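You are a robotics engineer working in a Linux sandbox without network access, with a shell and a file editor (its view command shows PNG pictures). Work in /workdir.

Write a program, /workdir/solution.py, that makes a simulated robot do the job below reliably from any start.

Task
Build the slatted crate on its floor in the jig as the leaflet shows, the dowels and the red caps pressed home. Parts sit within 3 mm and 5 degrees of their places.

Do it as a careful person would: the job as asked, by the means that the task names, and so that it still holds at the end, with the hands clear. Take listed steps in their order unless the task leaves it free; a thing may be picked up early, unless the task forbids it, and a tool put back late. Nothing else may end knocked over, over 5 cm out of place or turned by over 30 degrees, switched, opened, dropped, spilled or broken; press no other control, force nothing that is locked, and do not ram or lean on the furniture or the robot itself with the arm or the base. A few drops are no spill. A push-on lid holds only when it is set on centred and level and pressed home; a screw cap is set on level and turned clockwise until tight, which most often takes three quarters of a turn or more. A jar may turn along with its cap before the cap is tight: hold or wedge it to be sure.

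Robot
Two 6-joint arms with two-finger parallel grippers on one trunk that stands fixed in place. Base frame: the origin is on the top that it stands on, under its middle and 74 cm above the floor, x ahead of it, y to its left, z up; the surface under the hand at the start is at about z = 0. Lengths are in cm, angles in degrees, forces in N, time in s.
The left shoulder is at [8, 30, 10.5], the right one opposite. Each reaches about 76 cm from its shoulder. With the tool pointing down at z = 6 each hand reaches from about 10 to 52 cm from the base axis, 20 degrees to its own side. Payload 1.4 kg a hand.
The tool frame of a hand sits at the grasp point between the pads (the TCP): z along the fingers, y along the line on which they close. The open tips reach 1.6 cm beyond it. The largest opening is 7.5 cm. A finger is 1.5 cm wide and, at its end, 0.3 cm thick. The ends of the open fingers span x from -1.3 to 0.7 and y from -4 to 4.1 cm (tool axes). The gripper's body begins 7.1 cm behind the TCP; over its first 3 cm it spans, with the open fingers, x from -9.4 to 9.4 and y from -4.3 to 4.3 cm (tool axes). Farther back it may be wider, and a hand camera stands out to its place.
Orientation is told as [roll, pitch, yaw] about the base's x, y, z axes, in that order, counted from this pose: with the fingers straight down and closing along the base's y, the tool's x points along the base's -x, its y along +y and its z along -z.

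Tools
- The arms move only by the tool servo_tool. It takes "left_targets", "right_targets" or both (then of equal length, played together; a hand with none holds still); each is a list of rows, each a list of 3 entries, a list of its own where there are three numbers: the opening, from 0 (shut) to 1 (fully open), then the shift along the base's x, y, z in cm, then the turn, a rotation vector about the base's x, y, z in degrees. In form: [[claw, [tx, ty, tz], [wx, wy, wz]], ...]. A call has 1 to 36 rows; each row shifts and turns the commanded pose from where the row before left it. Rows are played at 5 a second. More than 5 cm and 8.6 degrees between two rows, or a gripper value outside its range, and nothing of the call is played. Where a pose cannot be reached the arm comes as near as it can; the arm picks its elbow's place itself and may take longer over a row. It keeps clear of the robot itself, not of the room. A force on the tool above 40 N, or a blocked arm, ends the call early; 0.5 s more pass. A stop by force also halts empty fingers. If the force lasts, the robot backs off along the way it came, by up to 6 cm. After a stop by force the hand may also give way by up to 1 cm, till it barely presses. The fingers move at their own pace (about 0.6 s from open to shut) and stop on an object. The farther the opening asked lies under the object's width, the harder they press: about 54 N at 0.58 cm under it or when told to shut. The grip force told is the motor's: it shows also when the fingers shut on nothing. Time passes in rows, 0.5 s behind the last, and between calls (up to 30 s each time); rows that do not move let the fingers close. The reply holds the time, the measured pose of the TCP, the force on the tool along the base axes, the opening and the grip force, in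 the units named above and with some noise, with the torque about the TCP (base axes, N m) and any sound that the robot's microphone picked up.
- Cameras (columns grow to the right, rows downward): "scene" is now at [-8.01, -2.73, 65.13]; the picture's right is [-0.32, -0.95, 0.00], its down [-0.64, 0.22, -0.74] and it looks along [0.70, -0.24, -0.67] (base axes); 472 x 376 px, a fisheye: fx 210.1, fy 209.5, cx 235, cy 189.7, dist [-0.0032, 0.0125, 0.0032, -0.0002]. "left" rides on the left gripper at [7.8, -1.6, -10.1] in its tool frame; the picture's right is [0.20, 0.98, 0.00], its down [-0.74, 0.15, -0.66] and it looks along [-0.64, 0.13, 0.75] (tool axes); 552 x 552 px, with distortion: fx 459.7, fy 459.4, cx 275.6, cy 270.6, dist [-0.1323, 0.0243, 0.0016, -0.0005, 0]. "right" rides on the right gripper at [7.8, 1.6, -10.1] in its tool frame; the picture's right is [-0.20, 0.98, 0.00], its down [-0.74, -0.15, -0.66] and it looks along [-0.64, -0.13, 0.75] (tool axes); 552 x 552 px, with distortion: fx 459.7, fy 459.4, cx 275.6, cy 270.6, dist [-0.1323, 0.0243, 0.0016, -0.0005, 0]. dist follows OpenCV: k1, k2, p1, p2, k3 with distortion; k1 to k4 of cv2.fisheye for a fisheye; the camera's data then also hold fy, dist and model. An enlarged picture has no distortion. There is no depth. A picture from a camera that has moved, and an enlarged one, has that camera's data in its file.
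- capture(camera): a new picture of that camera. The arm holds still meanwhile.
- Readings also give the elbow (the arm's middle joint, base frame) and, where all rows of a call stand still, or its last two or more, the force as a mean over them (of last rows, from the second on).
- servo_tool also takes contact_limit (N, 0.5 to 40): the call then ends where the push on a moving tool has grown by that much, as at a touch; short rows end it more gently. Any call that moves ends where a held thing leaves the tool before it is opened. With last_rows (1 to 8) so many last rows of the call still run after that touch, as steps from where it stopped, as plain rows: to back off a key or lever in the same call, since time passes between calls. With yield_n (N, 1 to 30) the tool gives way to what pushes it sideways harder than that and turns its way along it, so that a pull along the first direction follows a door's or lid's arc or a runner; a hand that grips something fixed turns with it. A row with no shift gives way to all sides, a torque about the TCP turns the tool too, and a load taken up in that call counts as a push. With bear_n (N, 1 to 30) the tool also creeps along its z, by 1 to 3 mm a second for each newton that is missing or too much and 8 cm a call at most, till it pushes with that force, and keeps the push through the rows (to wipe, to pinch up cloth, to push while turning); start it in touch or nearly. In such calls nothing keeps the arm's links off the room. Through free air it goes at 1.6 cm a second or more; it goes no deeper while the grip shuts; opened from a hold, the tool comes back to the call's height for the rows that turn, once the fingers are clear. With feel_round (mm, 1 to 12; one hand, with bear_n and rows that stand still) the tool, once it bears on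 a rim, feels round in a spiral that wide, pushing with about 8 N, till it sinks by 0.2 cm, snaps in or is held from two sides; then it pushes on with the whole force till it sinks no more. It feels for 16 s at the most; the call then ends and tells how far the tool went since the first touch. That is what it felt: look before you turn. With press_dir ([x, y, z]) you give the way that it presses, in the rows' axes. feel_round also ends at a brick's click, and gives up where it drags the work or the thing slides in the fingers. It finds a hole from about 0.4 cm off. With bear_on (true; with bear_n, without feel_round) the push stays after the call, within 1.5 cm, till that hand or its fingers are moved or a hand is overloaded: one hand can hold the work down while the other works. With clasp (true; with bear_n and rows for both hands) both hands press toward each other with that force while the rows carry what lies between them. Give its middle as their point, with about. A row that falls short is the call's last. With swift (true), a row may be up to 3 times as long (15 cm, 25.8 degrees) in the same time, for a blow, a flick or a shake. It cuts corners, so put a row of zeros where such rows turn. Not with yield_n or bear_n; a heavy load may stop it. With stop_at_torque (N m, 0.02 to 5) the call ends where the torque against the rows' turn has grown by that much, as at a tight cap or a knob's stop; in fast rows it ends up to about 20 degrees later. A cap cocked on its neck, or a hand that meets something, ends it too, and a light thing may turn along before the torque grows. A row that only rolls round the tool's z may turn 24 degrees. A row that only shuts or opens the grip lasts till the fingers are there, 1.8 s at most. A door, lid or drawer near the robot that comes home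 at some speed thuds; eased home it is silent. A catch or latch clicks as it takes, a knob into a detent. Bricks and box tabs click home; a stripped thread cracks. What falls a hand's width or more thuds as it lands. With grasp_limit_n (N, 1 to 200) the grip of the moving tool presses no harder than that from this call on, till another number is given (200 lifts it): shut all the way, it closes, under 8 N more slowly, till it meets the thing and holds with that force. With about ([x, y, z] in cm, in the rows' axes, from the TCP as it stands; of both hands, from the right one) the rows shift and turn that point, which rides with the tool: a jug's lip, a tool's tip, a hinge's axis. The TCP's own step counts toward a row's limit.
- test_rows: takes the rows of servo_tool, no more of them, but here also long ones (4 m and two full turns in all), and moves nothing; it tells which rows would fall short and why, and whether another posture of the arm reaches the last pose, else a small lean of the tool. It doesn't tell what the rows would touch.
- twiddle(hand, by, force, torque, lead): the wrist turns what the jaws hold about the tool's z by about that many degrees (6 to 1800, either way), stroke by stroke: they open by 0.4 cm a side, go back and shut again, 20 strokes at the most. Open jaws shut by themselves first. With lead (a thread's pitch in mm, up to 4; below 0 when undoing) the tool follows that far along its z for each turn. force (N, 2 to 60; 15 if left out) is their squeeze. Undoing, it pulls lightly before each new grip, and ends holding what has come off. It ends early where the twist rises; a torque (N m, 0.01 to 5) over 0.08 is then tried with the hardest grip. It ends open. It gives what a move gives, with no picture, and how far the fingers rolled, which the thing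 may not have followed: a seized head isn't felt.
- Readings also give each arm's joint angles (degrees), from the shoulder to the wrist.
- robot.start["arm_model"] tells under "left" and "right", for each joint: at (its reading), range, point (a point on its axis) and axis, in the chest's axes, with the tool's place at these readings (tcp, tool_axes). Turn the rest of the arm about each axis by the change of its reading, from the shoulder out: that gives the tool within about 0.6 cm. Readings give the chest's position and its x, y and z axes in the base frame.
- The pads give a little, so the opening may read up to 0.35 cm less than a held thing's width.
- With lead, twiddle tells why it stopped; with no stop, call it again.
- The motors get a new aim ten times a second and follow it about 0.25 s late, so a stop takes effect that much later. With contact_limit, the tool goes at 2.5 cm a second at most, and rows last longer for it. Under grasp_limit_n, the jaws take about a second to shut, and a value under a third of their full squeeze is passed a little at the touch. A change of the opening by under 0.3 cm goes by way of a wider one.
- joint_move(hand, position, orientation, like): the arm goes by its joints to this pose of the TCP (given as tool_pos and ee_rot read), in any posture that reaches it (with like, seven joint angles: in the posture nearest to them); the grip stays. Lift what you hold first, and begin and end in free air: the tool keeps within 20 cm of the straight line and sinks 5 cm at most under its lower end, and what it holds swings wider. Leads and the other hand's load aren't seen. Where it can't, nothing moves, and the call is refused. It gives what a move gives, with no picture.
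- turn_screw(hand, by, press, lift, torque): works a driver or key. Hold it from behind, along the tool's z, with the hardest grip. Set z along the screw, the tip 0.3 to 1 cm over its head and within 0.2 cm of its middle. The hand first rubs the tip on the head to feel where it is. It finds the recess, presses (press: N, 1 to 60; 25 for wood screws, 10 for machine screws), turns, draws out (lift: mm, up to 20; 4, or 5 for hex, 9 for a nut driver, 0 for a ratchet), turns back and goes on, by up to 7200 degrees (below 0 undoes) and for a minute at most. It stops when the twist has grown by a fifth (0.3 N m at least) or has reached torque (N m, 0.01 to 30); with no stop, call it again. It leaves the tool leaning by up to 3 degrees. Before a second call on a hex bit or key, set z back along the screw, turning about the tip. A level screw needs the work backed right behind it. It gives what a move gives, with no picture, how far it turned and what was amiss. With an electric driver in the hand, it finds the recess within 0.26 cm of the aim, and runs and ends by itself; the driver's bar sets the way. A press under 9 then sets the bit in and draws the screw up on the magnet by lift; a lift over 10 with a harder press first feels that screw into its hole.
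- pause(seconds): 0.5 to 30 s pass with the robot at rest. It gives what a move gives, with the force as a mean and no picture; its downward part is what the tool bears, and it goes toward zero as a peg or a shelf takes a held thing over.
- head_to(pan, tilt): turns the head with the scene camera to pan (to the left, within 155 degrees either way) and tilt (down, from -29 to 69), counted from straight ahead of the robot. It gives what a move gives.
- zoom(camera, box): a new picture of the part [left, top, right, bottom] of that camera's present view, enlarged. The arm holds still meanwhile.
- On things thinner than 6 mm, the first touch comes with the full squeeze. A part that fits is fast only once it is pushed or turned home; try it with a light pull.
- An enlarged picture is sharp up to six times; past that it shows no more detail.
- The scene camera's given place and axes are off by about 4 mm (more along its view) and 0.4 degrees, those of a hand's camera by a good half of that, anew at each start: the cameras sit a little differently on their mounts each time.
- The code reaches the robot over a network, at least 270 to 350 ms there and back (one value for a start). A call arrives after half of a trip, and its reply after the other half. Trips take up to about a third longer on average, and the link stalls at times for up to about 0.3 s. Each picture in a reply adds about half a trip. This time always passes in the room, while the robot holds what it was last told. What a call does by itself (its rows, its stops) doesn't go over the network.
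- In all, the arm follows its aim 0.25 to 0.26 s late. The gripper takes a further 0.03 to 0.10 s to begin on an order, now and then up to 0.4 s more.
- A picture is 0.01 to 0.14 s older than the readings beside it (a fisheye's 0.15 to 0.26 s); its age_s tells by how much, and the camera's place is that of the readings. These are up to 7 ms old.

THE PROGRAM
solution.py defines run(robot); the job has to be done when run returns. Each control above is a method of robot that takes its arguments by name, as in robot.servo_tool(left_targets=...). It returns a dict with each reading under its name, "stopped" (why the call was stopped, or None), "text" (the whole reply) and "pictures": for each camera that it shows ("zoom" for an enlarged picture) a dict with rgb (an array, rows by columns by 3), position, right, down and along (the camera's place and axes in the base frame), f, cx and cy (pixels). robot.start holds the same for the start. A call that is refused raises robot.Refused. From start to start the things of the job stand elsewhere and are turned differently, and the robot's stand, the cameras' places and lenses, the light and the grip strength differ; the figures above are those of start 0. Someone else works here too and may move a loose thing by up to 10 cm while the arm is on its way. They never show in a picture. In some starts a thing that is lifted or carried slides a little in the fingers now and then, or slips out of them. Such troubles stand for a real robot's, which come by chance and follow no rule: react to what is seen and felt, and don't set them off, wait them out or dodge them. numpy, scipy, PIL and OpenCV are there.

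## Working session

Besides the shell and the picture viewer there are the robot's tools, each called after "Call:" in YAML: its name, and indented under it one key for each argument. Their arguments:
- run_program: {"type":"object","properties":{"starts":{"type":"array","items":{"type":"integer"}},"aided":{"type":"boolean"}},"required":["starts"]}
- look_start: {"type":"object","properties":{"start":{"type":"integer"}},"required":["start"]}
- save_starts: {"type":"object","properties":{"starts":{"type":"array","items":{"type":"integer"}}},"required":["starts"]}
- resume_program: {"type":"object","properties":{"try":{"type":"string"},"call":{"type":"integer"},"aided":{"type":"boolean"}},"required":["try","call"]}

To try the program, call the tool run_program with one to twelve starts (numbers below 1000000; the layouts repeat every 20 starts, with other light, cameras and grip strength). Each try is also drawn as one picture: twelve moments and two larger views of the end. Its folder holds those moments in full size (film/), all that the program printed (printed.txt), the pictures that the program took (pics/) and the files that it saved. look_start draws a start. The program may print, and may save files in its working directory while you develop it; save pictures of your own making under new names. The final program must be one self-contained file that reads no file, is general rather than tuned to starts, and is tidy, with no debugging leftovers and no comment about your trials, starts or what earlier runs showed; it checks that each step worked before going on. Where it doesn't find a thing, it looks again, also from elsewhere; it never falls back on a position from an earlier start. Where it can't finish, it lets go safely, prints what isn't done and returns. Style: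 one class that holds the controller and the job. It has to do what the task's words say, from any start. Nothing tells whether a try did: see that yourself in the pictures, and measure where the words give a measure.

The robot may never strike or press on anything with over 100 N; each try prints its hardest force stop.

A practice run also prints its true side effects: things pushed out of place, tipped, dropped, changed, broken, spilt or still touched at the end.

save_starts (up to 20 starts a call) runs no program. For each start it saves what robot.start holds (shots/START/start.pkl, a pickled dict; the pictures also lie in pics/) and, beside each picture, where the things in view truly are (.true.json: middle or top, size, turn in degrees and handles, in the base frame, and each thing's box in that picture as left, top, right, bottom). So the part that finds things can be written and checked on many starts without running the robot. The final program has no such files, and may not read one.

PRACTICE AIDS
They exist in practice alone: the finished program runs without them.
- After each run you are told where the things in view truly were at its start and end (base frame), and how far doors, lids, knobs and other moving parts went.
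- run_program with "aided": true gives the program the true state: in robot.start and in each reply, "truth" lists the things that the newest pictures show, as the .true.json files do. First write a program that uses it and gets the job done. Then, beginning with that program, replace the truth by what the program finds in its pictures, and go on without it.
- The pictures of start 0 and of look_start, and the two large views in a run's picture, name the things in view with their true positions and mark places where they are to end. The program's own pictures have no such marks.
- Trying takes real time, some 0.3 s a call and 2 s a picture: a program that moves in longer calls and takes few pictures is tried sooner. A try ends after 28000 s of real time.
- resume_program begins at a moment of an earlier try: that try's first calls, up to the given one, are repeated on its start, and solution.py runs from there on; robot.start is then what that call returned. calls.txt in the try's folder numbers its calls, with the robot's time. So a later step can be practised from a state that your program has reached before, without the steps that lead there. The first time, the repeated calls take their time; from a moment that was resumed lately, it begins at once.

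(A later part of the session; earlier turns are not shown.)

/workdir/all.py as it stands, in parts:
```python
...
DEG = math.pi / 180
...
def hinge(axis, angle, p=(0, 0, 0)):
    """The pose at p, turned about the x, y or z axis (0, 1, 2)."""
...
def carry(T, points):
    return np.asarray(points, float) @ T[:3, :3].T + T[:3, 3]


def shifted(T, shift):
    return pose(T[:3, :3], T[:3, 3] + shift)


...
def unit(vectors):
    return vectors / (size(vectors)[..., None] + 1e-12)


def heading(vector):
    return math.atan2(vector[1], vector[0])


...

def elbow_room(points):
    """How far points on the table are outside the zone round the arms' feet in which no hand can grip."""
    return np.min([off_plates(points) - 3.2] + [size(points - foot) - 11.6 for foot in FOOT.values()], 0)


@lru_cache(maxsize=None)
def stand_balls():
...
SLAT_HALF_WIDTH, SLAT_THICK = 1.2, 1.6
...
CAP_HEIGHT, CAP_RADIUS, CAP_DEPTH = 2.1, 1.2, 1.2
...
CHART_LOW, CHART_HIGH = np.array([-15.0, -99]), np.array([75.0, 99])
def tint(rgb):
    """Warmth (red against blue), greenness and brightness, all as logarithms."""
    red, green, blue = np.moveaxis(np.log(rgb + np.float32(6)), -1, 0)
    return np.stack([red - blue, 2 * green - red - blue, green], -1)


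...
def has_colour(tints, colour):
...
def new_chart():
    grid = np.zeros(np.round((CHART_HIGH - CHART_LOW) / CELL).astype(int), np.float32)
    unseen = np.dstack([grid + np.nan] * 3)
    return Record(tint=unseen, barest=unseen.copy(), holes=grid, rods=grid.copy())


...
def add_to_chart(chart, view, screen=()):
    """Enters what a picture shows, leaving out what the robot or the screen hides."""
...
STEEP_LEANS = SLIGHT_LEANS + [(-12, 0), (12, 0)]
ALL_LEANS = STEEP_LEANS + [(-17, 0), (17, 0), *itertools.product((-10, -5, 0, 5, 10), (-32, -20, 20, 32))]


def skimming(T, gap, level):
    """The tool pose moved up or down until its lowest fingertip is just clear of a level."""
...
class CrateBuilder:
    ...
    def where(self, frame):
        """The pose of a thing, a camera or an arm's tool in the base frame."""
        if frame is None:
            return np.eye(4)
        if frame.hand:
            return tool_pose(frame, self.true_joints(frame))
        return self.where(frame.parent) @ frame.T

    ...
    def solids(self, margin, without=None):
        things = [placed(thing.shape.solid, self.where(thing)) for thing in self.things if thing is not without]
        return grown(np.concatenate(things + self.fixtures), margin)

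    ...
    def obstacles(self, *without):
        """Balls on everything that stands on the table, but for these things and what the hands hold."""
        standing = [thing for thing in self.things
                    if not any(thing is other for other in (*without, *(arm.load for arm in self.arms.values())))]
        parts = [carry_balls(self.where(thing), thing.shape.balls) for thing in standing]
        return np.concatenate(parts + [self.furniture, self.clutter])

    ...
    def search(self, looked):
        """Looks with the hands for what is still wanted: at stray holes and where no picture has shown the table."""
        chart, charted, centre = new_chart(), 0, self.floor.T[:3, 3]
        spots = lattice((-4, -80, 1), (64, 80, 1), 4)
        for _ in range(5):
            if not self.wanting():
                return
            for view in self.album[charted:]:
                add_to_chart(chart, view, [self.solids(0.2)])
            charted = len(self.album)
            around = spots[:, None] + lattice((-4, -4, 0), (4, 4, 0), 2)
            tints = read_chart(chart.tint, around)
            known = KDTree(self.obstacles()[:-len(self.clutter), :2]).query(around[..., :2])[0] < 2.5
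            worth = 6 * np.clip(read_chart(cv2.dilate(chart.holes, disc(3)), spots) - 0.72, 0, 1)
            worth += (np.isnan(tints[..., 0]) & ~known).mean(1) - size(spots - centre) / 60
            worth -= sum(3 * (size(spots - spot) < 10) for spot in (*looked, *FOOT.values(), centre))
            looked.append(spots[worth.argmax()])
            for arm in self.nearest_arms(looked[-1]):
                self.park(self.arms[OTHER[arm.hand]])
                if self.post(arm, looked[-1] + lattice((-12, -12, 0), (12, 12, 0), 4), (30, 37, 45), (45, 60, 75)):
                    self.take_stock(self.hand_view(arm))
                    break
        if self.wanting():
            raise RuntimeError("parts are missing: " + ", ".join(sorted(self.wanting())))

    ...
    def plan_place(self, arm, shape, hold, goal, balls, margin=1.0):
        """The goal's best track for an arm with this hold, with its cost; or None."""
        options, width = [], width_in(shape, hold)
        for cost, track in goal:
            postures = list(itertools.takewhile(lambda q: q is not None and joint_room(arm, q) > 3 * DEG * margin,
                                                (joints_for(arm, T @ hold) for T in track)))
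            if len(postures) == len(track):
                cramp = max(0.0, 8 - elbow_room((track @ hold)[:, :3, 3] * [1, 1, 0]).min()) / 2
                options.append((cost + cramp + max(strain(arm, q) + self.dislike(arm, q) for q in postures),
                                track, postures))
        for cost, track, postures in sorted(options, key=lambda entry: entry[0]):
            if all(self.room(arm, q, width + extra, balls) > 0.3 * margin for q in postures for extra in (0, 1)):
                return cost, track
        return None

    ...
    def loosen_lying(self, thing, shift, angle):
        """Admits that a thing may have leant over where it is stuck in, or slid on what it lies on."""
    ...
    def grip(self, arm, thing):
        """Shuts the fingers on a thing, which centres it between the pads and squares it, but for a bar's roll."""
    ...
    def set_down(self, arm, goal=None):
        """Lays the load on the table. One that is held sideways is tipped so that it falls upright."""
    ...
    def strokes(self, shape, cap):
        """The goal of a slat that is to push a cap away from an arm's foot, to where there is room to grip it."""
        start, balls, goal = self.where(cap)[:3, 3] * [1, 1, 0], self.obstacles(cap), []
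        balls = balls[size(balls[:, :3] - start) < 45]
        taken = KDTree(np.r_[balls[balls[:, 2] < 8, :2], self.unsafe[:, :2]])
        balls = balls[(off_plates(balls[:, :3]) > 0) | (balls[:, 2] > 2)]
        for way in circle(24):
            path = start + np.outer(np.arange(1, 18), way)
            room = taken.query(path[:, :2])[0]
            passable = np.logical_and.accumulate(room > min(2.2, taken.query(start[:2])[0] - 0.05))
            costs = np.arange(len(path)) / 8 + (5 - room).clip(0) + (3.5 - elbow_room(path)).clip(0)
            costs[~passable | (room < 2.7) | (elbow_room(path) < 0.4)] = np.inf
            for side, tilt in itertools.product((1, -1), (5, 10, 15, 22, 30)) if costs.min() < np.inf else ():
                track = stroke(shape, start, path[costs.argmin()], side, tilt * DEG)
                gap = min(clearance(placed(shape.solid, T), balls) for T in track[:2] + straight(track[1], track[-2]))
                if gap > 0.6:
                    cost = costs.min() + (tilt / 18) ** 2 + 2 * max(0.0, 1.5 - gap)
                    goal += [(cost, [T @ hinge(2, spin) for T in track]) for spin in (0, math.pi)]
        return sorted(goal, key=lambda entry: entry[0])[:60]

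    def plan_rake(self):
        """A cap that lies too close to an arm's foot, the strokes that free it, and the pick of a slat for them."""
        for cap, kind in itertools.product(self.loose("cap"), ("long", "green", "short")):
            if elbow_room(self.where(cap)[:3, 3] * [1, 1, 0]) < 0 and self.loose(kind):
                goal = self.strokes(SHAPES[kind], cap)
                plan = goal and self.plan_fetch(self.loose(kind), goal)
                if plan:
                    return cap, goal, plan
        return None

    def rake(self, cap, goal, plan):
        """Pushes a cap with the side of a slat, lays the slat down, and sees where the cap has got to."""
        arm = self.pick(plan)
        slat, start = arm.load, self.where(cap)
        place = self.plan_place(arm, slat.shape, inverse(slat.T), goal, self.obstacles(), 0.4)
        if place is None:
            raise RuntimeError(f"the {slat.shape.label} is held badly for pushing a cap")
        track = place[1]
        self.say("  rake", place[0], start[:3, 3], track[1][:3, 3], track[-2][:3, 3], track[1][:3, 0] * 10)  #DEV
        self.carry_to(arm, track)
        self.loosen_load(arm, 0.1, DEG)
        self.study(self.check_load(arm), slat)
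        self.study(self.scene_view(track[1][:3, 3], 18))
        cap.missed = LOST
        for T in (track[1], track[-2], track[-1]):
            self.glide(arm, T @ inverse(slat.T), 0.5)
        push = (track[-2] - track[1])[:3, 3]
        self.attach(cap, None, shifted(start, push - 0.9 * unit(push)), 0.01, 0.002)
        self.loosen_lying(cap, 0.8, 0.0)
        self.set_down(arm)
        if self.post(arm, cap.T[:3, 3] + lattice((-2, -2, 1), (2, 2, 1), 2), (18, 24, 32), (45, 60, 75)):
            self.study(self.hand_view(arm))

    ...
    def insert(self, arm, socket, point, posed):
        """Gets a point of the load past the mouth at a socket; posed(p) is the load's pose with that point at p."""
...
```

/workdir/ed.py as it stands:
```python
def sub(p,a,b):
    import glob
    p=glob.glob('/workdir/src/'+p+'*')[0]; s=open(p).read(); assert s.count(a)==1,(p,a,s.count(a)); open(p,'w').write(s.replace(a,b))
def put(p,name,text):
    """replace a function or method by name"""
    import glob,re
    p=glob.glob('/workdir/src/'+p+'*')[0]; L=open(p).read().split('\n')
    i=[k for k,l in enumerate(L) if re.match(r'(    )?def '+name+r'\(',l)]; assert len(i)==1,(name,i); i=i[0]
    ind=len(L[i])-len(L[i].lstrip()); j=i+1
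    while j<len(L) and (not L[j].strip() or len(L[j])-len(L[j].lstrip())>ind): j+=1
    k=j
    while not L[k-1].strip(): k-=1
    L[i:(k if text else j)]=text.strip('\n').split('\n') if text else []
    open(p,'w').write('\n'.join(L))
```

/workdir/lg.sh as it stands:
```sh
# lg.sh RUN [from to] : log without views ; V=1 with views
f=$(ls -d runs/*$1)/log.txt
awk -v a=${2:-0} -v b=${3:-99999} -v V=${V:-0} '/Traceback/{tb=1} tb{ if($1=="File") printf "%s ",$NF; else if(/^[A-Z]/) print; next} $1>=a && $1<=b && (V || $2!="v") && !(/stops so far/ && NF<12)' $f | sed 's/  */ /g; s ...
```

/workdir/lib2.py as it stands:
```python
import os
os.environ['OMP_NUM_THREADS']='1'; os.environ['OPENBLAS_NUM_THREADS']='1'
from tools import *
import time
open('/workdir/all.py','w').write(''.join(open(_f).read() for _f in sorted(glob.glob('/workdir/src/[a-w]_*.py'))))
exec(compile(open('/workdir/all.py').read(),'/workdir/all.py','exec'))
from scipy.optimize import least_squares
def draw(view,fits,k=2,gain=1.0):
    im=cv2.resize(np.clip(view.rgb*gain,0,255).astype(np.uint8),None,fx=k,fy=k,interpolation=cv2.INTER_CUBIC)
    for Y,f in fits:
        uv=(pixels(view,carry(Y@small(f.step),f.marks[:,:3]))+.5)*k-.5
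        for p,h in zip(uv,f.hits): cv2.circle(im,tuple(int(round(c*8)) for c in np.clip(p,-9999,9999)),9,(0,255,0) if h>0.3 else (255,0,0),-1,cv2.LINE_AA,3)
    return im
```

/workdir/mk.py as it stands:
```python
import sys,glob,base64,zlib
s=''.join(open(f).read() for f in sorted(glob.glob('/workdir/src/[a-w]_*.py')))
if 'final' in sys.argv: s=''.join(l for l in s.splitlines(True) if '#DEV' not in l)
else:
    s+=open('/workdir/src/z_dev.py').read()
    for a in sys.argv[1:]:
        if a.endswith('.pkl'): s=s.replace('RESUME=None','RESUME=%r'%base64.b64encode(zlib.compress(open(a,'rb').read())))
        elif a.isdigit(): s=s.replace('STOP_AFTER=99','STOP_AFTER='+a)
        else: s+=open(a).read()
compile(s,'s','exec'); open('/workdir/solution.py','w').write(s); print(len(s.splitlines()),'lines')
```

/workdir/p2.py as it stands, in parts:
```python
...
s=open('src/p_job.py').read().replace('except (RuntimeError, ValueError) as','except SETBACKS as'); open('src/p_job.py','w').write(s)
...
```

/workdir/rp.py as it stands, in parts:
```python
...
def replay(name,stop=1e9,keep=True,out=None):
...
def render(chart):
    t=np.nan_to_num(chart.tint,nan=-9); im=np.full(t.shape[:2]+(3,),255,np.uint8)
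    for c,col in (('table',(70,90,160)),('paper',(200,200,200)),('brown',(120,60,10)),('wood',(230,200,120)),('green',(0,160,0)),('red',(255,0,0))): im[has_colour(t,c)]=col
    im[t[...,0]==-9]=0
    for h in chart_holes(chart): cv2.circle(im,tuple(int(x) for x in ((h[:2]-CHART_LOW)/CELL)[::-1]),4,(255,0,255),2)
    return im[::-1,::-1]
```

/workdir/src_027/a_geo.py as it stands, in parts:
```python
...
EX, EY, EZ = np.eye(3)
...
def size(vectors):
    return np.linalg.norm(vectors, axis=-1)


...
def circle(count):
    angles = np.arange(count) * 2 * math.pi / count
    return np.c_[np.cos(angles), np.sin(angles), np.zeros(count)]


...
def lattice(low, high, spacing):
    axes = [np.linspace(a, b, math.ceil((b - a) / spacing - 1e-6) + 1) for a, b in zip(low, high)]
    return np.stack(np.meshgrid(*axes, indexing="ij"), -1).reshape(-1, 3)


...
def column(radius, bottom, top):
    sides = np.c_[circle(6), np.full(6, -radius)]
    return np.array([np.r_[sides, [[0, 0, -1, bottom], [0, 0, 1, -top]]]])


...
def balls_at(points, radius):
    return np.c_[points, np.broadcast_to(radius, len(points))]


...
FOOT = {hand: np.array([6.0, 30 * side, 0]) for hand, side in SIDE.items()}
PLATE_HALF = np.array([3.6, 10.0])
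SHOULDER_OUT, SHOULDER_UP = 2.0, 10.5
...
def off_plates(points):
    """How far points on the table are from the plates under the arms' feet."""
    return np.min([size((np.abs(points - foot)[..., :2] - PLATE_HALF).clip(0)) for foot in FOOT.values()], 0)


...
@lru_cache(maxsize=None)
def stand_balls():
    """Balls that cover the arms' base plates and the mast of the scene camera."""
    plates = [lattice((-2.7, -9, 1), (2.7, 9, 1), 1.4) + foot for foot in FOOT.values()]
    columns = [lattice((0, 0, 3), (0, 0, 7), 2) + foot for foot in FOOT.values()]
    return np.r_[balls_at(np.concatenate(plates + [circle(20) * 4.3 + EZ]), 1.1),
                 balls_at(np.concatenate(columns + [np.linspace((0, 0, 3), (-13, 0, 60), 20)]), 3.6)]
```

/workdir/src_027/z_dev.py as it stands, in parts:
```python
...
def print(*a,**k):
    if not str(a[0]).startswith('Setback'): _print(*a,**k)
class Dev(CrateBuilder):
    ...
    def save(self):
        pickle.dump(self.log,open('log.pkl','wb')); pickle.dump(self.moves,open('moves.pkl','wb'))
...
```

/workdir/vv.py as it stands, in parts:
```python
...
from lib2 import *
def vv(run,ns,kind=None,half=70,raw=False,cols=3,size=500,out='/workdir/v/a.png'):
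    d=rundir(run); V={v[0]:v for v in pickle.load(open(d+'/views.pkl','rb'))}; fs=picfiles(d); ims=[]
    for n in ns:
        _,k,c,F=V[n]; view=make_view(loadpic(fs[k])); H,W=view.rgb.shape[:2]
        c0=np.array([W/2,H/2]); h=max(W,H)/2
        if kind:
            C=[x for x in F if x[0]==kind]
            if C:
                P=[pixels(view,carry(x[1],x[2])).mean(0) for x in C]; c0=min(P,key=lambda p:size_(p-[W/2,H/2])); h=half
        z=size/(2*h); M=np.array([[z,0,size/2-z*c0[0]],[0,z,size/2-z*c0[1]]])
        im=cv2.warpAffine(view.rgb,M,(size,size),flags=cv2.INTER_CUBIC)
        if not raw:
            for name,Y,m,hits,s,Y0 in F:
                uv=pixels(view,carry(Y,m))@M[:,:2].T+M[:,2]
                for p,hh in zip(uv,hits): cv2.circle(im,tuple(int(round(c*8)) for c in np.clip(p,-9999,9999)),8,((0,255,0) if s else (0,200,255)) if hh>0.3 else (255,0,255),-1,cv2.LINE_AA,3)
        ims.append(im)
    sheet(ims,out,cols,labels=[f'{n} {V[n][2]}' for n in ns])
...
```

```bash
cd /workdir; cat rp.py; sed -n '/^def new_chart/,/^def chart_floor/p' src/d_map.py; sed -n '/^def chart_bars/,/^def chart_caps/p' src/d_map.py; grep -n "def has_colour" -A18 src/*.py | cut -d- -f3-
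```

```text
from lib2 import *
import io
exec(compile(open('/workdir/src/z_dev.py').read(),'/workdir/src/z_dev.py','exec'))
class End(BaseException): pass
class Replay:
    class Refused(Exception): pass
    def __init__(s,name):
        s.d=rundir(name); s.L=pickle.load(open(s.d+'/log.pkl','rb')); s.fs=picfiles(s.d); s.k=0; s.p=0; s.stop=1e9
        s.start=dict(s.L[0][3]); s.start['pictures']={c:loadpic(f) for c in ('scene','left','right') for f in glob.glob(s.d+f'/pics/000_{c}.png')}
    def __getattr__(s,control):
        def f(**kw):
            if s.k+1>=len(s.L) or s.k>=s.stop or s.L[s.k+1][1]!=control: raise End(s.k,control)
            s.k+=1; r=dict(s.L[s.k][3]); P={}
            for c,p in r['pictures'].items(): P[c]={**p,'rgb':np.array(Image.open(s.fs[s.p]).convert('RGB'))}; s.p+=1
            r['pictures']=P; return r
        return f
def truth(s):
    th={}
    for f in glob.glob(f'/workdir/shots/{s}/pics/*true.json'):
        for t in json.load(open(f))['things']: th[(t['name'],tuple(t['centre']))]=t
    return list(th.values())
def replay(name,stop=1e9,keep=True,out=None):
    r=Replay(name); r.stop=stop; d=Dev(r,out or io.StringIO()); d.checkpoint=lambda:None; V=[]; ad=d.adopt
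    def adopt(*a):
        v=ad(*a)
        if keep: V.append(v)
        return v
    d.adopt=adopt
    try: d.build()
    except (End,RuntimeError) as e: print('end',repr(e))
    return d,V
def render(chart):
    t=np.nan_to_num(chart.tint,nan=-9); im=np.full(t.shape[:2]+(3,),255,np.uint8)
    for c,col in (('table',(70,90,160)),('paper',(200,200,200)),('brown',(120,60,10)),('wood',(230,200,120)),('green',(0,160,0)),('red',(255,0,0))): im[has_colour(t,c)]=col
    im[t[...,0]==-9]=0
    for h in chart_holes(chart): cv2.circle(im,tuple(int(x) for x in ((h[:2]-CHART_LOW)/CELL)[::-1]),4,(255,0,255),2)
    return im[::-1,::-1]
def new_chart():
    grid = np.zeros(np.round((CHART_HIGH - CHART_LOW) / CELL).astype(int), np.float32)
    unseen = np.dstack([grid + np.nan] * 3)
    return Record(tint=unseen, barest=unseen.copy(), holes=grid, rods=grid.copy())


def cell_points(cells, height=0.0):
    return np.concatenate([CHART_LOW + CELL * cells, np.full(cells.shape[:-1] + (1,), height)], -1)


def read_chart(layer, points):
    cells = np.clip(np.round((points[..., :2] - CHART_LOW) / CELL).astype(int), 0, np.array(layer.shape[:2]) - 1)
    return layer[cells[..., 0], cells[..., 1]]


def disc(radius):
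    return cv2.getStructuringElement(cv2.MORPH_ELLIPSE, (2 * round(radius / CELL) + 1,) * 2)


def hole_score(grey):
    """How well a slat's hole, dark in a lighter face, fits at each cell."""
    grey = cv2.GaussianBlur(np.log(grey + 8), (0, 0), 0.7)
    gx, gy = cv2.Sobel(grey, -1, 1, 0) / 8, cv2.Sobel(grey, -1, 0, 1) / 8
    norm = np.hypot(gx, gy) + 0.035
    y, x = np.mgrid[-6:7, -6:7].astype(np.float32)
    radius = np.hypot(x, y) + 1e-6
    ring = np.exp(-0.5 * ((radius - 0.5 / CELL) / 0.6) ** 2)
    ring /= ring.sum() * radius
    return cv2.filter2D(gx / norm, -1, ring * x) + cv2.filter2D(gy / norm, -1, ring * y)


def rod_score(view, feet):
    """How well a dowel that stands in the rack fits at each of these places."""
    across = unit(np.cross(feet - view.T[:3, 3], EZ)) * 0.85
    score, left = np.zeros(len(feet)), np.arange(len(feet))
    for height in (12.5, 10.7, 8.9, 7.1, 5.3):
        if not len(left):
            return score * 0
        points = feet[left] + height * EZ
        uv = project(view, np.array([points, points + across[left], points - across[left], feet[left] + 14.2 * EZ]))
        inside = in_frame(view, uv).all(0)
        left, uv = left[inside], np.round(uv[:, inside]).astype(int)
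        tones = tones_of(view)[uv[..., 1], uv[..., 0]]
        worth = edge_worth(size(tones[1:] - tones[0]) / 2, tones[0, :, 0]).min(0)
        wooden = has_colour(tint_off_table(view, view.rgb[uv[0, :, 1], uv[0, :, 0]]), "wood")
        score[left] += worth / 5
        left = left[wooden & (worth > 0.15)]
    left = left[~hidden(view.screen, view.T[:3, 3], feet[left] + 13.5 * EZ)]
    return score * np.isin(np.arange(len(feet)), left)


def add_to_chart(chart, view, screen=()):
    """Enters what a picture shows, leaving out what the robot or the screen hides."""
    eye = view.T[:3, 3]
    coarse = np.stack(np.mgrid[:len(chart.holes):4, :len(chart.holes[0]):4], -1)
    points = cell_points(coarse + 1.5, SLAT_THICK)
    shown = in_frame(view, project(view, points), 6) & (unit(eye - points)[..., 2] > 0.45)
    shown[shown] = ~hidden(np.concatenate([view.screen, *screen]), eye, points[shown], 0.4)
    if not shown.any():
        return
    (a, b), (c, d) = coarse[shown].min(0), coarse[shown].max(0) + 4
    cells = np.stack(np.mgrid[a:c, b:d], -1)
    shown = shown.repeat(4, 0).repeat(4, 1)[a:c, b:d]
    rgb = sample(view.rgb, project(view, cell_points(cells, SLAT_THICK))).astype(np.float32)
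    tints = tint_off_table(view, cv2.GaussianBlur(rgb, (0, 0), 1.0))
    barer = shown & ~(size(chart.barest[a:c, b:d, :2]) < size(tints[..., :2]))
    chart.tint[a:c, b:d][shown], chart.barest[a:c, b:d][barer] = tints[shown], tints[barer]
    chart.holes[a:c, b:d] = np.maximum(chart.holes[a:c, b:d], hole_score(rgb.mean(2)) * shown)


def add_rods(chart, view):
    """Enters where a picture may show a dowel that stands in the rack."""
    feet = cell_points(np.stack(np.mgrid[:len(chart.holes):2, :len(chart.holes[0]):2], -1) + 0.5)
    shown = in_frame(view, project(view, feet + 9 * EZ)) & (unit(view.T[:3, 3] - feet - 13 * EZ)[..., 2] > 0.25)
    score = np.zeros(shown.shape)
    score[shown] = rod_score(view, feet[shown])
    chart.rods += cv2.dilate(score.repeat(2, 0).repeat(2, 1), disc(0.5))
    view.cache.clear()


def chart_holes(chart):
    peaks = (chart.holes == cv2.dilate(chart.holes, disc(1.0))) & (chart.holes > 0.74)
    return cell_points(np.argwhere(peaks))


def chart_bars(chart):
    """Likely slats and handles as (kind, pose), the likeliest first: a hole at the end of a strip of one colour."""
    rays, roundness, found = circle(240), cv2.dilate(chart.holes, disc(0.3)), []
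    for hole, kind in itertools.product(chart_holes(chart), ("green", "long", "handle", "short")):
        shape = SHAPES[kind]
        strip = lattice((1, -0.6, 0), (2 * shape.reach - 1, 0.6, 0), 0.6)
        points = hole + rays[:, None] * strip[:, :1] + np.cross(EZ, rays)[:, None] * strip[:, 1:2]
        share = has_colour(read_chart(chart.tint, points), shape.colour).mean(1)
        far_hole = np.clip(read_chart(roundness, hole + 2 * shape.reach * rays) - 0.55, 0, 1)
        k = (ndimage.gaussian_filter1d(share, 2, mode="wrap") + far_hole).argmax()
        score = share[k] + far_hole[k] + read_chart(chart.holes, hole)
        if score > 1.75 and share[k] > 0.6 and (kind != "short" or far_hole[k] > 0.15):
            centre = hole + shape.reach * rays[k] + SLAT_THICK / 2 * EZ
            found.append((score, kind, hinge(2, heading(rays[k]), centre)))
    return [entry[1:] for entry in sorted(found, key=lambda entry: -entry[0])]


def chart_floor(chart):
def chart_bars(chart):
    """Likely slats and handles as (kind, pose), the likeliest first: a hole at the end of a strip of one colour."""
    rays, roundness, found = circle(240), cv2.dilate(chart.holes, disc(0.3)), []
    for hole, kind in itertools.product(chart_holes(chart), ("green", "long", "handle", "short")):
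        shape = SHAPES[kind]
        strip = lattice((1, -0.6, 0), (2 * shape.reach - 1, 0.6, 0), 0.6)
        points = hole + rays[:, None] * strip[:, :1] + np.cross(EZ, rays)[:, None] * strip[:, 1:2]
        share = has_colour(read_chart(chart.tint, points), shape.colour).mean(1)
        far_hole = np.clip(read_chart(roundness, hole + 2 * shape.reach * rays) - 0.55, 0, 1)
        k = (ndimage.gaussian_filter1d(share, 2, mode="wrap") + far_hole).argmax()
        score = share[k] + far_hole[k] + read_chart(chart.holes, hole)
        if score > 1.75 and share[k] > 0.6 and (kind != "short" or far_hole[k] > 0.15):
            centre = hole + shape.reach * rays[k] + SLAT_THICK / 2 * EZ
            found.append((score, kind, hinge(2, heading(rays[k]), centre)))
    return [entry[1:] for entry in sorted(found, key=lambda entry: -entry[0])]


def chart_floor(chart):
    """The floor's pose: four holes at the corners of a board."""
    holes = chart_holes(chart)
    for a, b in itertools.permutations(holes, 2):
        if abs(size(b - a) - 20.4) < 0.8:
            T = hinge(2, heading(b - a) - math.pi / 2, (a + b) / 2) @ pose(p=(6.1, 0, 0))
            miss = size(carry(T, 1.02 * SOCKETS)[:, None] - holes).min(1)
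            board = read_chart(chart.tint, carry(T, lattice((-5, -7, 0), (5, 7, 0), 1.0)))
            if miss.max() < 0.9 and has_colour(board, "table").mean() < 0.2:
                return shifted(T, FLOOR_TOP * EZ)
    return None


def blobs(mask, thinnest):
    """The points of each patch of a mask, without its parts that are thinner than this."""
    mask = cv2.morphologyEx(mask.astype(np.uint8), cv2.MORPH_OPEN, disc(thinnest / 2))
    labels = ndimage.label(mask)[0]
    return [cell_points(np.argwhere(labels[box] == k + 1) + [box[0].start, box[1].start])
            for k, box in enumerate(ndimage.find_objects(labels))]


def chart_caps(chart):
src/d_map.py:34:def has_colour(tints, colour):
    warm, green, bright = np.moveaxis(tints, -1, 0)
    if colour == "table":
        return (warm < 0.27) & (np.abs(green) < 0.3)
    if colour == "wood":
        return (warm + np.clip(bright, 0, 0.4) / 3 > 0.33) & (np.abs(green - 0.15) < 0.3) & (warm - green - bright < 0.8)
    if colour == "green":
        return green > 0.42
    if colour == "brown":
        return (warm > 0.6) & (green > -0.3 * warm) & (green < 0.3) & (warm - green - bright > 0.8)
    return (warm > 0.8) & (green < -0.3 * warm)


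def new_chart():
    grid = np.zeros(np.round((CHART_HIGH - CHART_LOW) / CELL).astype(int), np.float32)
    unseen = np.dstack([grid + np.nan] * 3)
    return Record(tint=unseen, barest=unseen.copy(), holes=grid, rods=grid.copy())
```

```bash
cd /workdir; cat > /tmp/t3.py <<'E'
import sys; sys.path.insert(0,'/workdir')
from rp import *
d,V=replay('027_start506',77,keep=False)
chart=new_chart()
for v in d.album: add_to_chart(chart,v,[d.solids(0.2)])
pickle.dump((chart.tint.astype(np.float16),chart.barest.astype(np.float16),chart.holes,d.obstacles()[:-len(d.clutter)],d.floor.T),open('/workdir/v/s506.pkl','wb'))
a=render(chart); chart.tint=chart.barest; b=render(chart)
Image.fromarray(np.r_[a,b]).save('/workdir/v/a.png'); print(a.shape,CHART_LOW,CHART_HIGH)
E
python /tmp/t3.py
```

```text
end End(77, 'servo_tool')
(600, 1320, 3) [-15. -99.] [75. 99.]
```

View /workdir/v/a.png

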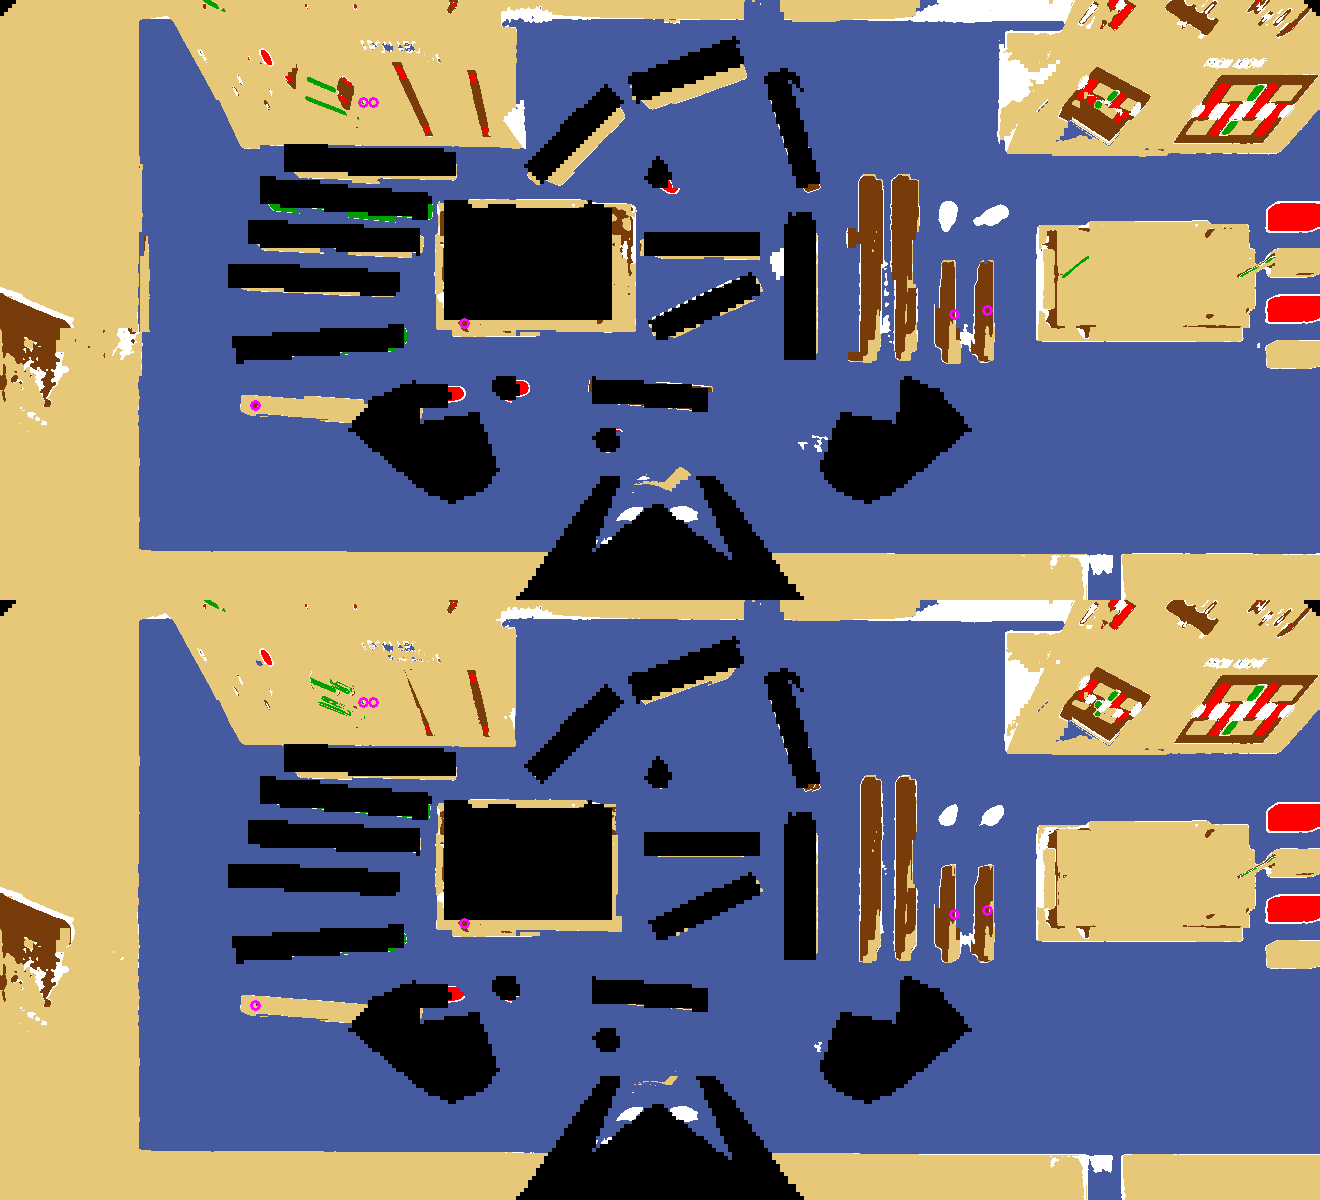

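```bash
cd /workdir; cat > /tmp/t3.py <<'E'
import sys; sys.path.insert(0,'/workdir')
from rp import *
P=CrateBuilder.post
def post(s,arm,pts,*a,**k):
    r=P(s,arm,pts,*a,**k); print(s.n,arm.hand,pts.mean(0).round(),r,s.where(arm.camera)[:3,3].round()); return r
Dev.post=post
d,V=replay('027_start506',124,keep=False)
E
python /tmp/t3.py; python vv.py 027_start506 80 84 88 124 cols=4 size=400 raw=1
```

```text
75 right [ 31. -21.   9.] True [ 21. -38.  29.]
79 left [16. 60.  1.] True [ 3. 37. 27.]
80 left [12. 40.  1.] False [ 3. 37. 27.]
83 right [12. 40.  1.] True [28. 13. 33.]
87 left [28. 28.  1.] True [36. 26. 30.]
89 left [-4.  8.  1.] True [-15.  26.  22.]
91 left [60. 40.  1.] True [29. 32. 33.]
Setback: parts are missing: long.
93 left [28. 12.  1.] True [21.  8. 30.]
95 left [44. 12.  1.] True [25. -6. 27.]
97 left [44. 28.  1.] True [26. 10. 27.]
100 right [ 28. -44.   1.] True [ 32. -37.  30.]
103 right [-4. -8.  1.] True [-14. -26.  22.]
Setback: parts are missing: long.
106 left [20. 20.  1.] False [-4. 61. 31.]
108 right [20. 20.  1.] True [20. -6. 27.]
112 left [36.  4.  1.] True [23. 27. 27.]
114 left [36. 36.  1.] True [11. 43. 27.]
116 left [52. 20.  1.] True [39. 43. 27.]
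118 left [20.  4.  1.] True [ 2. 23. 27.]
Setback: parts are missing: long.
120 left [52.  4.  1.] True [39. 26. 27.]
123 left [24. 40.  1.] True [28. 33. 30.]
end End(124, 'servo_tool')
```

View /workdir/v/a.png

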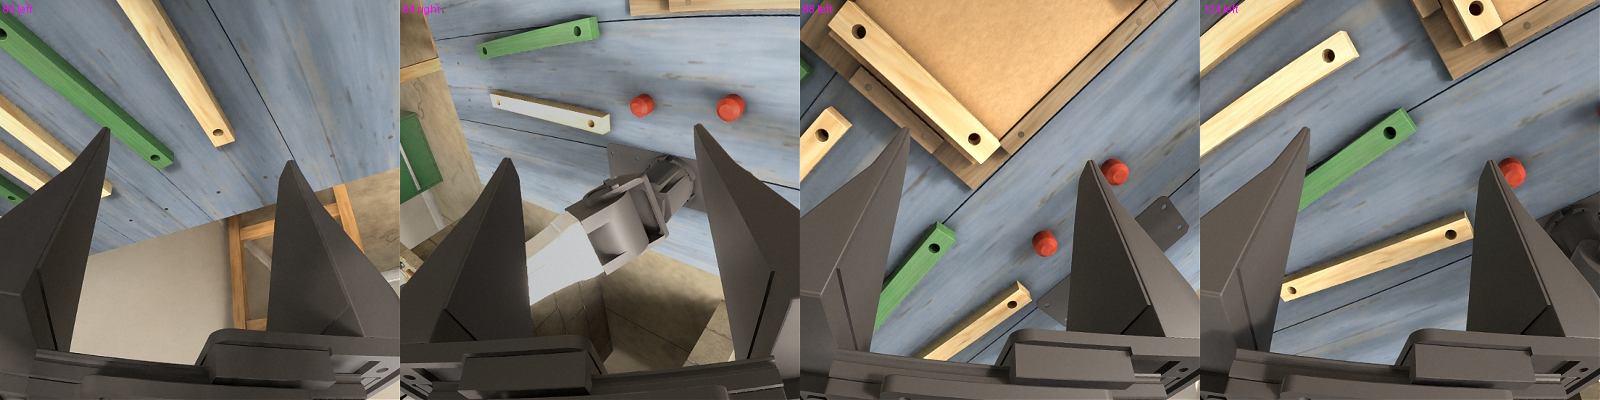

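```bash
cd /workdir; python - <<'E'
from ed import *
# A: the feet's collision shape
put('a_','stand_balls','''
def stand_balls():
    """Balls that cover the scene camera's mast and the arms' feet, from the rim of each plate up to its column."""
    points = lattice((-2.7, -9, 0.7), (2.7, 9, 5.5), 0.9)
    rise = points[:, 2] / COLUMN_HEIGHT
    beyond = np.abs(points[:, :2]) - np.outer(1 - rise, PLATE_HALF)
    depth = PLATE_HALF[0] * rise - size(beyond.clip(0)) - beyond.max(1).clip(None, 0)
    feet = [points[(depth > 0.8) & (depth < 1.75)] + foot for foot in FOOT.values()]
    columns = [lattice((0, 0, 3), (0, 0, 7), 2) + foot for foot in FOOT.values()]
    return np.r_[balls_at(np.concatenate(feet + [circle(20) * 4.3 + EZ]), 1.0),
                 balls_at(np.concatenate(columns + [np.linspace((0, 0, 3), (-13, 0, 60), 20)]), 3.6)]
''')
sub('a_','PLATE_HALF = np.array([3.6, 10.0])','PLATE_HALF, COLUMN_HEIGHT = np.array([3.6, 10.0]), 6.5')
sub('n_','''        balls = balls[(off_plates(balls[:, :3]) > 0) | (balls[:, 2] > 2)]
''','')
# glare, search
sub('d_','''    chart.tint[a:c, b:d][shown], chart.barest[a:c, b:d][barer] = tints[shown], tints[barer]
''','''    glare = has_colour(tints, "table") & (tints[..., 2] > 0.2) & has_colour(chart.tint[a:c, b:d], "wood")
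    chart.tint[a:c, b:d][shown & ~glare], chart.barest[a:c, b:d][barer] = tints[shown & ~glare], tints[barer]
''')
sub('m_','''            worth -= sum(3 * (size(spots - spot) < 10) for spot in (*looked, *FOOT.values(), centre))
''','''            worth -= sum(2.4 * (size(spots - spot) < 10) for spot in (*looked[-3:], *FOOT.values(), centre))
            worth -= sum(0.6 * (size(spots - spot) < 10) for spot in looked)
''')
sub('m_','''                if self.post(arm, looked[-1] + lattice((-12, -12, 0), (12, 12, 0), 4), (30, 37, 45), (45, 60, 75)):
''','''                area = looked[-1] + lattice((-12, -12, 0), (12, 12, 0), 4)
                if self.post(arm, area, (30, 37, 45), (45, 60, 75), crosswise=len(looked)):
''')
E
grep -n "off_plates" src/*.py; grep -n "def lattice" -A5 src/a_geo.py; cat c60.py; python mk.py; python - <<'E'
from lib2 import *
b=stand_balls(); print(len(b)); b=b[(b[:,3]==1)&(b[:,1]>30)]
for z in np.unique(b[:,2].round(2)): m=abs(b[:,2]-z)<.01; print(z,m.sum(),(b[m,0].max()-6).round(1),(b[m,1].max()-30).round(1))
E
```

```text
src/a_geo.py:341:def off_plates(points):
src/a_geo.py:348:    return np.min([off_plates(points) - 3.2] + [size(points - foot) - 11.6 for foot in FOOT.values()], 0)
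119:def lattice(low, high, spacing):
120-    axes = [np.linspace(a, b, math.ceil((b - a) / spacing - 1e-6) + 1) for a, b in zip(low, high)]
121-    return np.stack(np.meshgrid(*axes, indexing="ij"), -1).reshape(-1, 3)
122-
123-
124-def block(low, high, *cuts):
from dry import *
ims=[]
for k in sys.argv[1:]:
    d=rig(f'v/st_{k}.pkl'); t=time.time(); C=[c for c in d.loose('cap') if elbow_room(c.T[:3,3]*[1,1,0])<0]
    if not C: continue
    d.out=io.StringIO(); d.rake_out()
    print(k,len(C),'left',sum(elbow_room(c.T[:3,3]*[1,1,0])<0 for c in C),'cpu',round(time.time()-t),''.join(d.S.ev)); print(''.join(l for l in d.out.getvalue().splitlines(True) if 'rake' in l and 'slow' not in l and 't ' not in l or 'pick' in l),end='',flush=True)
2799 lines
534
0.7 23 2.7 8.1
1.5 21 2.7 7.2
2.3 19 2.7 6.3
3.1 17 2.7 5.4
3.9 15 2.7 4.5
4.7 11 2.7 4.5
5.5 9 2.7 3.6
```

```bash
cd /workdir; python - <<'E'
from ed import *
put('a_','off_plates','')
put('a_','elbow_room','''
def elbow_room(points):
    """How far points on the table are outside the zone round the arms' feet in which no hand can grip."""
    offsets = np.abs([(points - foot)[..., :2] for foot in FOOT.values()])
    return np.minimum(size((offsets - PLATE_HALF).clip(0)) - 3.2, size(offsets) - 11.6).min(0)
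''')
put('e_','stroke','''
def stroke(shape, start, end, side, tilt, overhang):
    """The track of a slat, one end raised, whose side pushes a cap over the table from start to end."""
    way = unit(end - start)
    T = hinge(2, heading(way) - side * math.pi / 2) @ hinge(1, -tilt)
    corner = carry(T, (-shape.reach - 2, side * SLAT_HALF_WIDTH, -SLAT_THICK / 2))
    T = shifted(T, overhang * side * np.cross(EZ, way) - CAP_RADIUS * way + 0.35 * EZ - corner)
    behind = start - 0.9 * way
    return [shifted(T, p) for p in (behind + 3 * EZ, *np.linspace(behind, end, 4), end - 1.5 * way + 2.5 * EZ)]
''')
sub('e_','''ALL_LEANS = STEEP_LEANS + [(-17, 0), (17, 0), *itertools.product((-10, -5, 0, 5, 10), (-32, -20, 20, 32))]
''','''ALL_LEANS = STEEP_LEANS + [(-17, 0), (17, 0), *itertools.product((-10, -5, 0, 5, 10), (-32, -20, 20, 32))]
RAKES = [(5, 2.0), (10, 2.0), (15, 1.7), (22, 1.1), (30, 0.8),    # a slat's tilt, and how far its end passes a cap
         (5, 1.2), (12, 1.2), (5, 0.6), (12, 0.6), (22, 0.6)]
''')
sub('n_','''            for side, tilt in itertools.product((1, -1), (5, 10, 15, 22, 30)) if costs.min() < np.inf else ():
                track = stroke(shape, start, path[costs.argmin()], side, tilt * DEG)
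''','''            for side, (tilt, overhang) in itertools.product((1, -1), RAKES) if costs.min() < np.inf else ():
                track = stroke(shape, start, path[costs.argmin()], side, tilt * DEG, overhang)
''')
sub('n_','''                if gap > 0.6:
                    cost = costs.min() + (tilt / 18) ** 2 + 2 * max(0.0, 1.5 - gap)
''','''                if gap > 0.4:
                    cost = costs.min() + (tilt / 18) ** 2 + 2 * max(0.0, 1.5 - gap) + 1.5 / overhang
''')
sub('n_','elbow_room(self.where(cap)[:3, 3] * [1, 1, 0])','elbow_room(self.where(cap)[:3, 3])')
sub('n_','elbow_room((track @ hold)[:, :3, 3] * [1, 1, 0])','elbow_room((track @ hold)[:, :3, 3])')
sub('n_','''        self.loosen_lying(cap, 0.8, 0.0)
        self.set_down(arm)
''','''        self.loosen_lying(cap, 0.8, 0.0)
        arm.shunned.append(self.attempt[1])
        self.set_down(arm)
''')
E
python mk.py; python c60.py 1 3 4 6 8 9 12 14 19 2>&1 | cut -c1-200; sh lg.sh 027_start504 100 215 | grep -v "in reach" | cut -c1-260 | uniq | head -50
```

```text
2797 lines
1 1 left 0 cpu 5 ??? RAKE[ Ll7???>]
0 pick left long [13.  50.7  0.8] cost 6.9 gap 4.4 at [-1.8  0.   1.2] pitch/roll [10. -0.] q [-67.  -3. 131.  43.  88. -21.]
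0   rake 6.467333150409269 [11.8 20.8  0. ] [22.2 24.1  3.6] [22.2 17.2  3.6] [-9.8  0.  -2.1]
Traceback (most recent call last):
  File "/workdir/dry.py", line 32, in rake
    try: rk(cap,g,p)
         ~~^^^^^^^^^
  File "/workdir/src/z_dev.py", line 72, in g
    t=time.time(); r=f(self,*a,**k)
                     ~^^^^^^^^^^^^^
  File "/workdir/all.py", line 2191, in rake
    self.carry_to(arm, track)
    ~~~~~~~~~~~~~^^^^^^^^^^^^
  File "/workdir/all.py", line 2049, in carry_to
    self.travel(arm, postures[0])
    ~~~~~~~~~~~^^^^^^^^^^^^^^^^^^
  File "/workdir/all.py", line 1479, in travel
    raise RuntimeError(f"there is no clear path for the {arm.hand} arm")
RuntimeError: there is no clear path for the right arm
Traceback (most recent call last):
  File "/workdir/dry.py", line 32, in rake
    try: rk(cap,g,p)
         ~~^^^^^^^^^
  File "/workdir/src/z_dev.py", line 72, in g
    t=time.time(); r=f(self,*a,**k)
                     ~^^^^^^^^^^^^^
  File "/workdir/all.py", line 2191, in rake
    self.carry_to(arm, track)
    ~~~~~~~~~~~~~^^^^^^^^^^^^
  File "/workdir/all.py", line 2049, in carry_to
    self.travel(arm, postures[0])
    ~~~~~~~~~~~^^^^^^^^^^^^^^^^^^
  File "/workdir/all.py", line 1479, in travel
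    raise RuntimeError(f"there is no clear path for the {arm.hand} arm")
RuntimeError: there is no clear path for the right arm

During handling of the above exception, another exception occurred:

Traceback (most recent call last):
  File "/workdir/c60.py", line 6, in <module>
    d.out=io.StringIO(); d.rake_out()
                         ~~~~~~~~~~^^
  File "/workdir/all.py", line 2214, in rake_out
    self.rake(*work)
    ~~~~~~~~~^^^^^^^
  File "/workdir/dry.py", line 33, in rake
    except Exception as e: S.ev.append(repr(e)); traceback.print_exc(); raise KeyboardInterrupt
                                                                        ^^^^^^^^^^^^^^^^^^^^^^^
KeyboardInterrupt
105 rake 8.65852619438764 [15.4 27.4 0. ] [23.9 33.1 5.6] [25.2 28.4 5.6] [9. 2.4 3.7]
114 set_down left
123 rake 24 t 241.0
123 pick left long [9. 56.4 0.8] cost 11.5 gap 4.4 at [1.8 0. 1.2] pitch/roll [10. -0.] q [-82. 7. 121. 43. 92. 7.]
131 rake 11.050556227006512 [16.1 34.5 0. ] [8.4 41.2 3.2] [10. 42.2 3.2] [-4.9 8.5 1.7]
135 ! ["left hand out of reach, approached as far as the arm can: row 4 (row 4: the arm would meet the robot's body; short by 0.5 cm and 0.0 degrees)"]
136 SETBACK the left arm stopped (out of reach) @ rake_out rake glide follow play
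137 set_down left
142 in hand {-6: 28, 0: 30, 6: 30, 12: 30, 18: 28, 24: 28, 48: 3}
147 locate cap [16.1 34.5 0. ]
153 located cap 18.470348717533184 [16.1 34.6 -0.1] [1. 0. 0.] [-0. 0. 1.] 0.4589262050926787
153 slow plan_fetch 5
153 slow plan_rake 5
153 rake 26 t 304.1
153 pick left long [9. 65.7 0.8] cost 10.7 gap 4.4 at [3.8 0. 1.2] pitch/roll [10.1 -0. ] q [-85. 30. 89. 51. 92. 5.]
161 rake 9.331544577699457 [16.1 34.6 -0.1] [8.3 41.5 2.2] [9.9 42.4 2.2] [-5. 8.6 0.9]
166 in hand {-6: 19, 0: 20, 6: 19, 12: 20, 18: 20, 24: 20, 30: 21, 54: 4}
168 ! ["left hand out of reach, approached as far as the arm can: row 8 (row 8: the arm would meet the robot's body; short by 0.4 cm and 1.0 degrees)"]
169 SETBACK the left arm stopped (out of reach) @ rake_out rake glide follow play
170 set_down left
173 in hand {-12: 6, -6: 24, 0: 25, 6: 26, 12: 27, 18: 26, 24: 27}
178 locate cap [16.1 34.5 -0.1]
184 located cap 18.434653758077946 [16. 34.6 -0.2] [1. -0.1 0. ] [-0. -0. 1.] 0.4228917380230159
184 slow plan_fetch 4
184 slow plan_rake 4
184 rake 26 t 383.5
184 pick left long [8.4 65.8 0.8] cost 10.9 gap 4.4 at [2.1 0. 1.2] pitch/roll [-4.9 0. ] q [-86. 41. 74. 70. 90. 5.]
197 rake 11.783419564131023 [16.1 34.6 -0.1] [10.4 43.1 5.6] [12.2 43.6 5.6] [-2.4 9. 3.7]
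205 set_down left
214 fit [('dowel', [0], -1.6)] === t 458.0 real 541
214 pick left dowel [18.8 -15.9 0.6] cost 1.2 gap 4.4 at [0. 0. 8.2] pitch/roll [19.8 -0.2] q [73. 41. 58. 62. 89. -1.]
```

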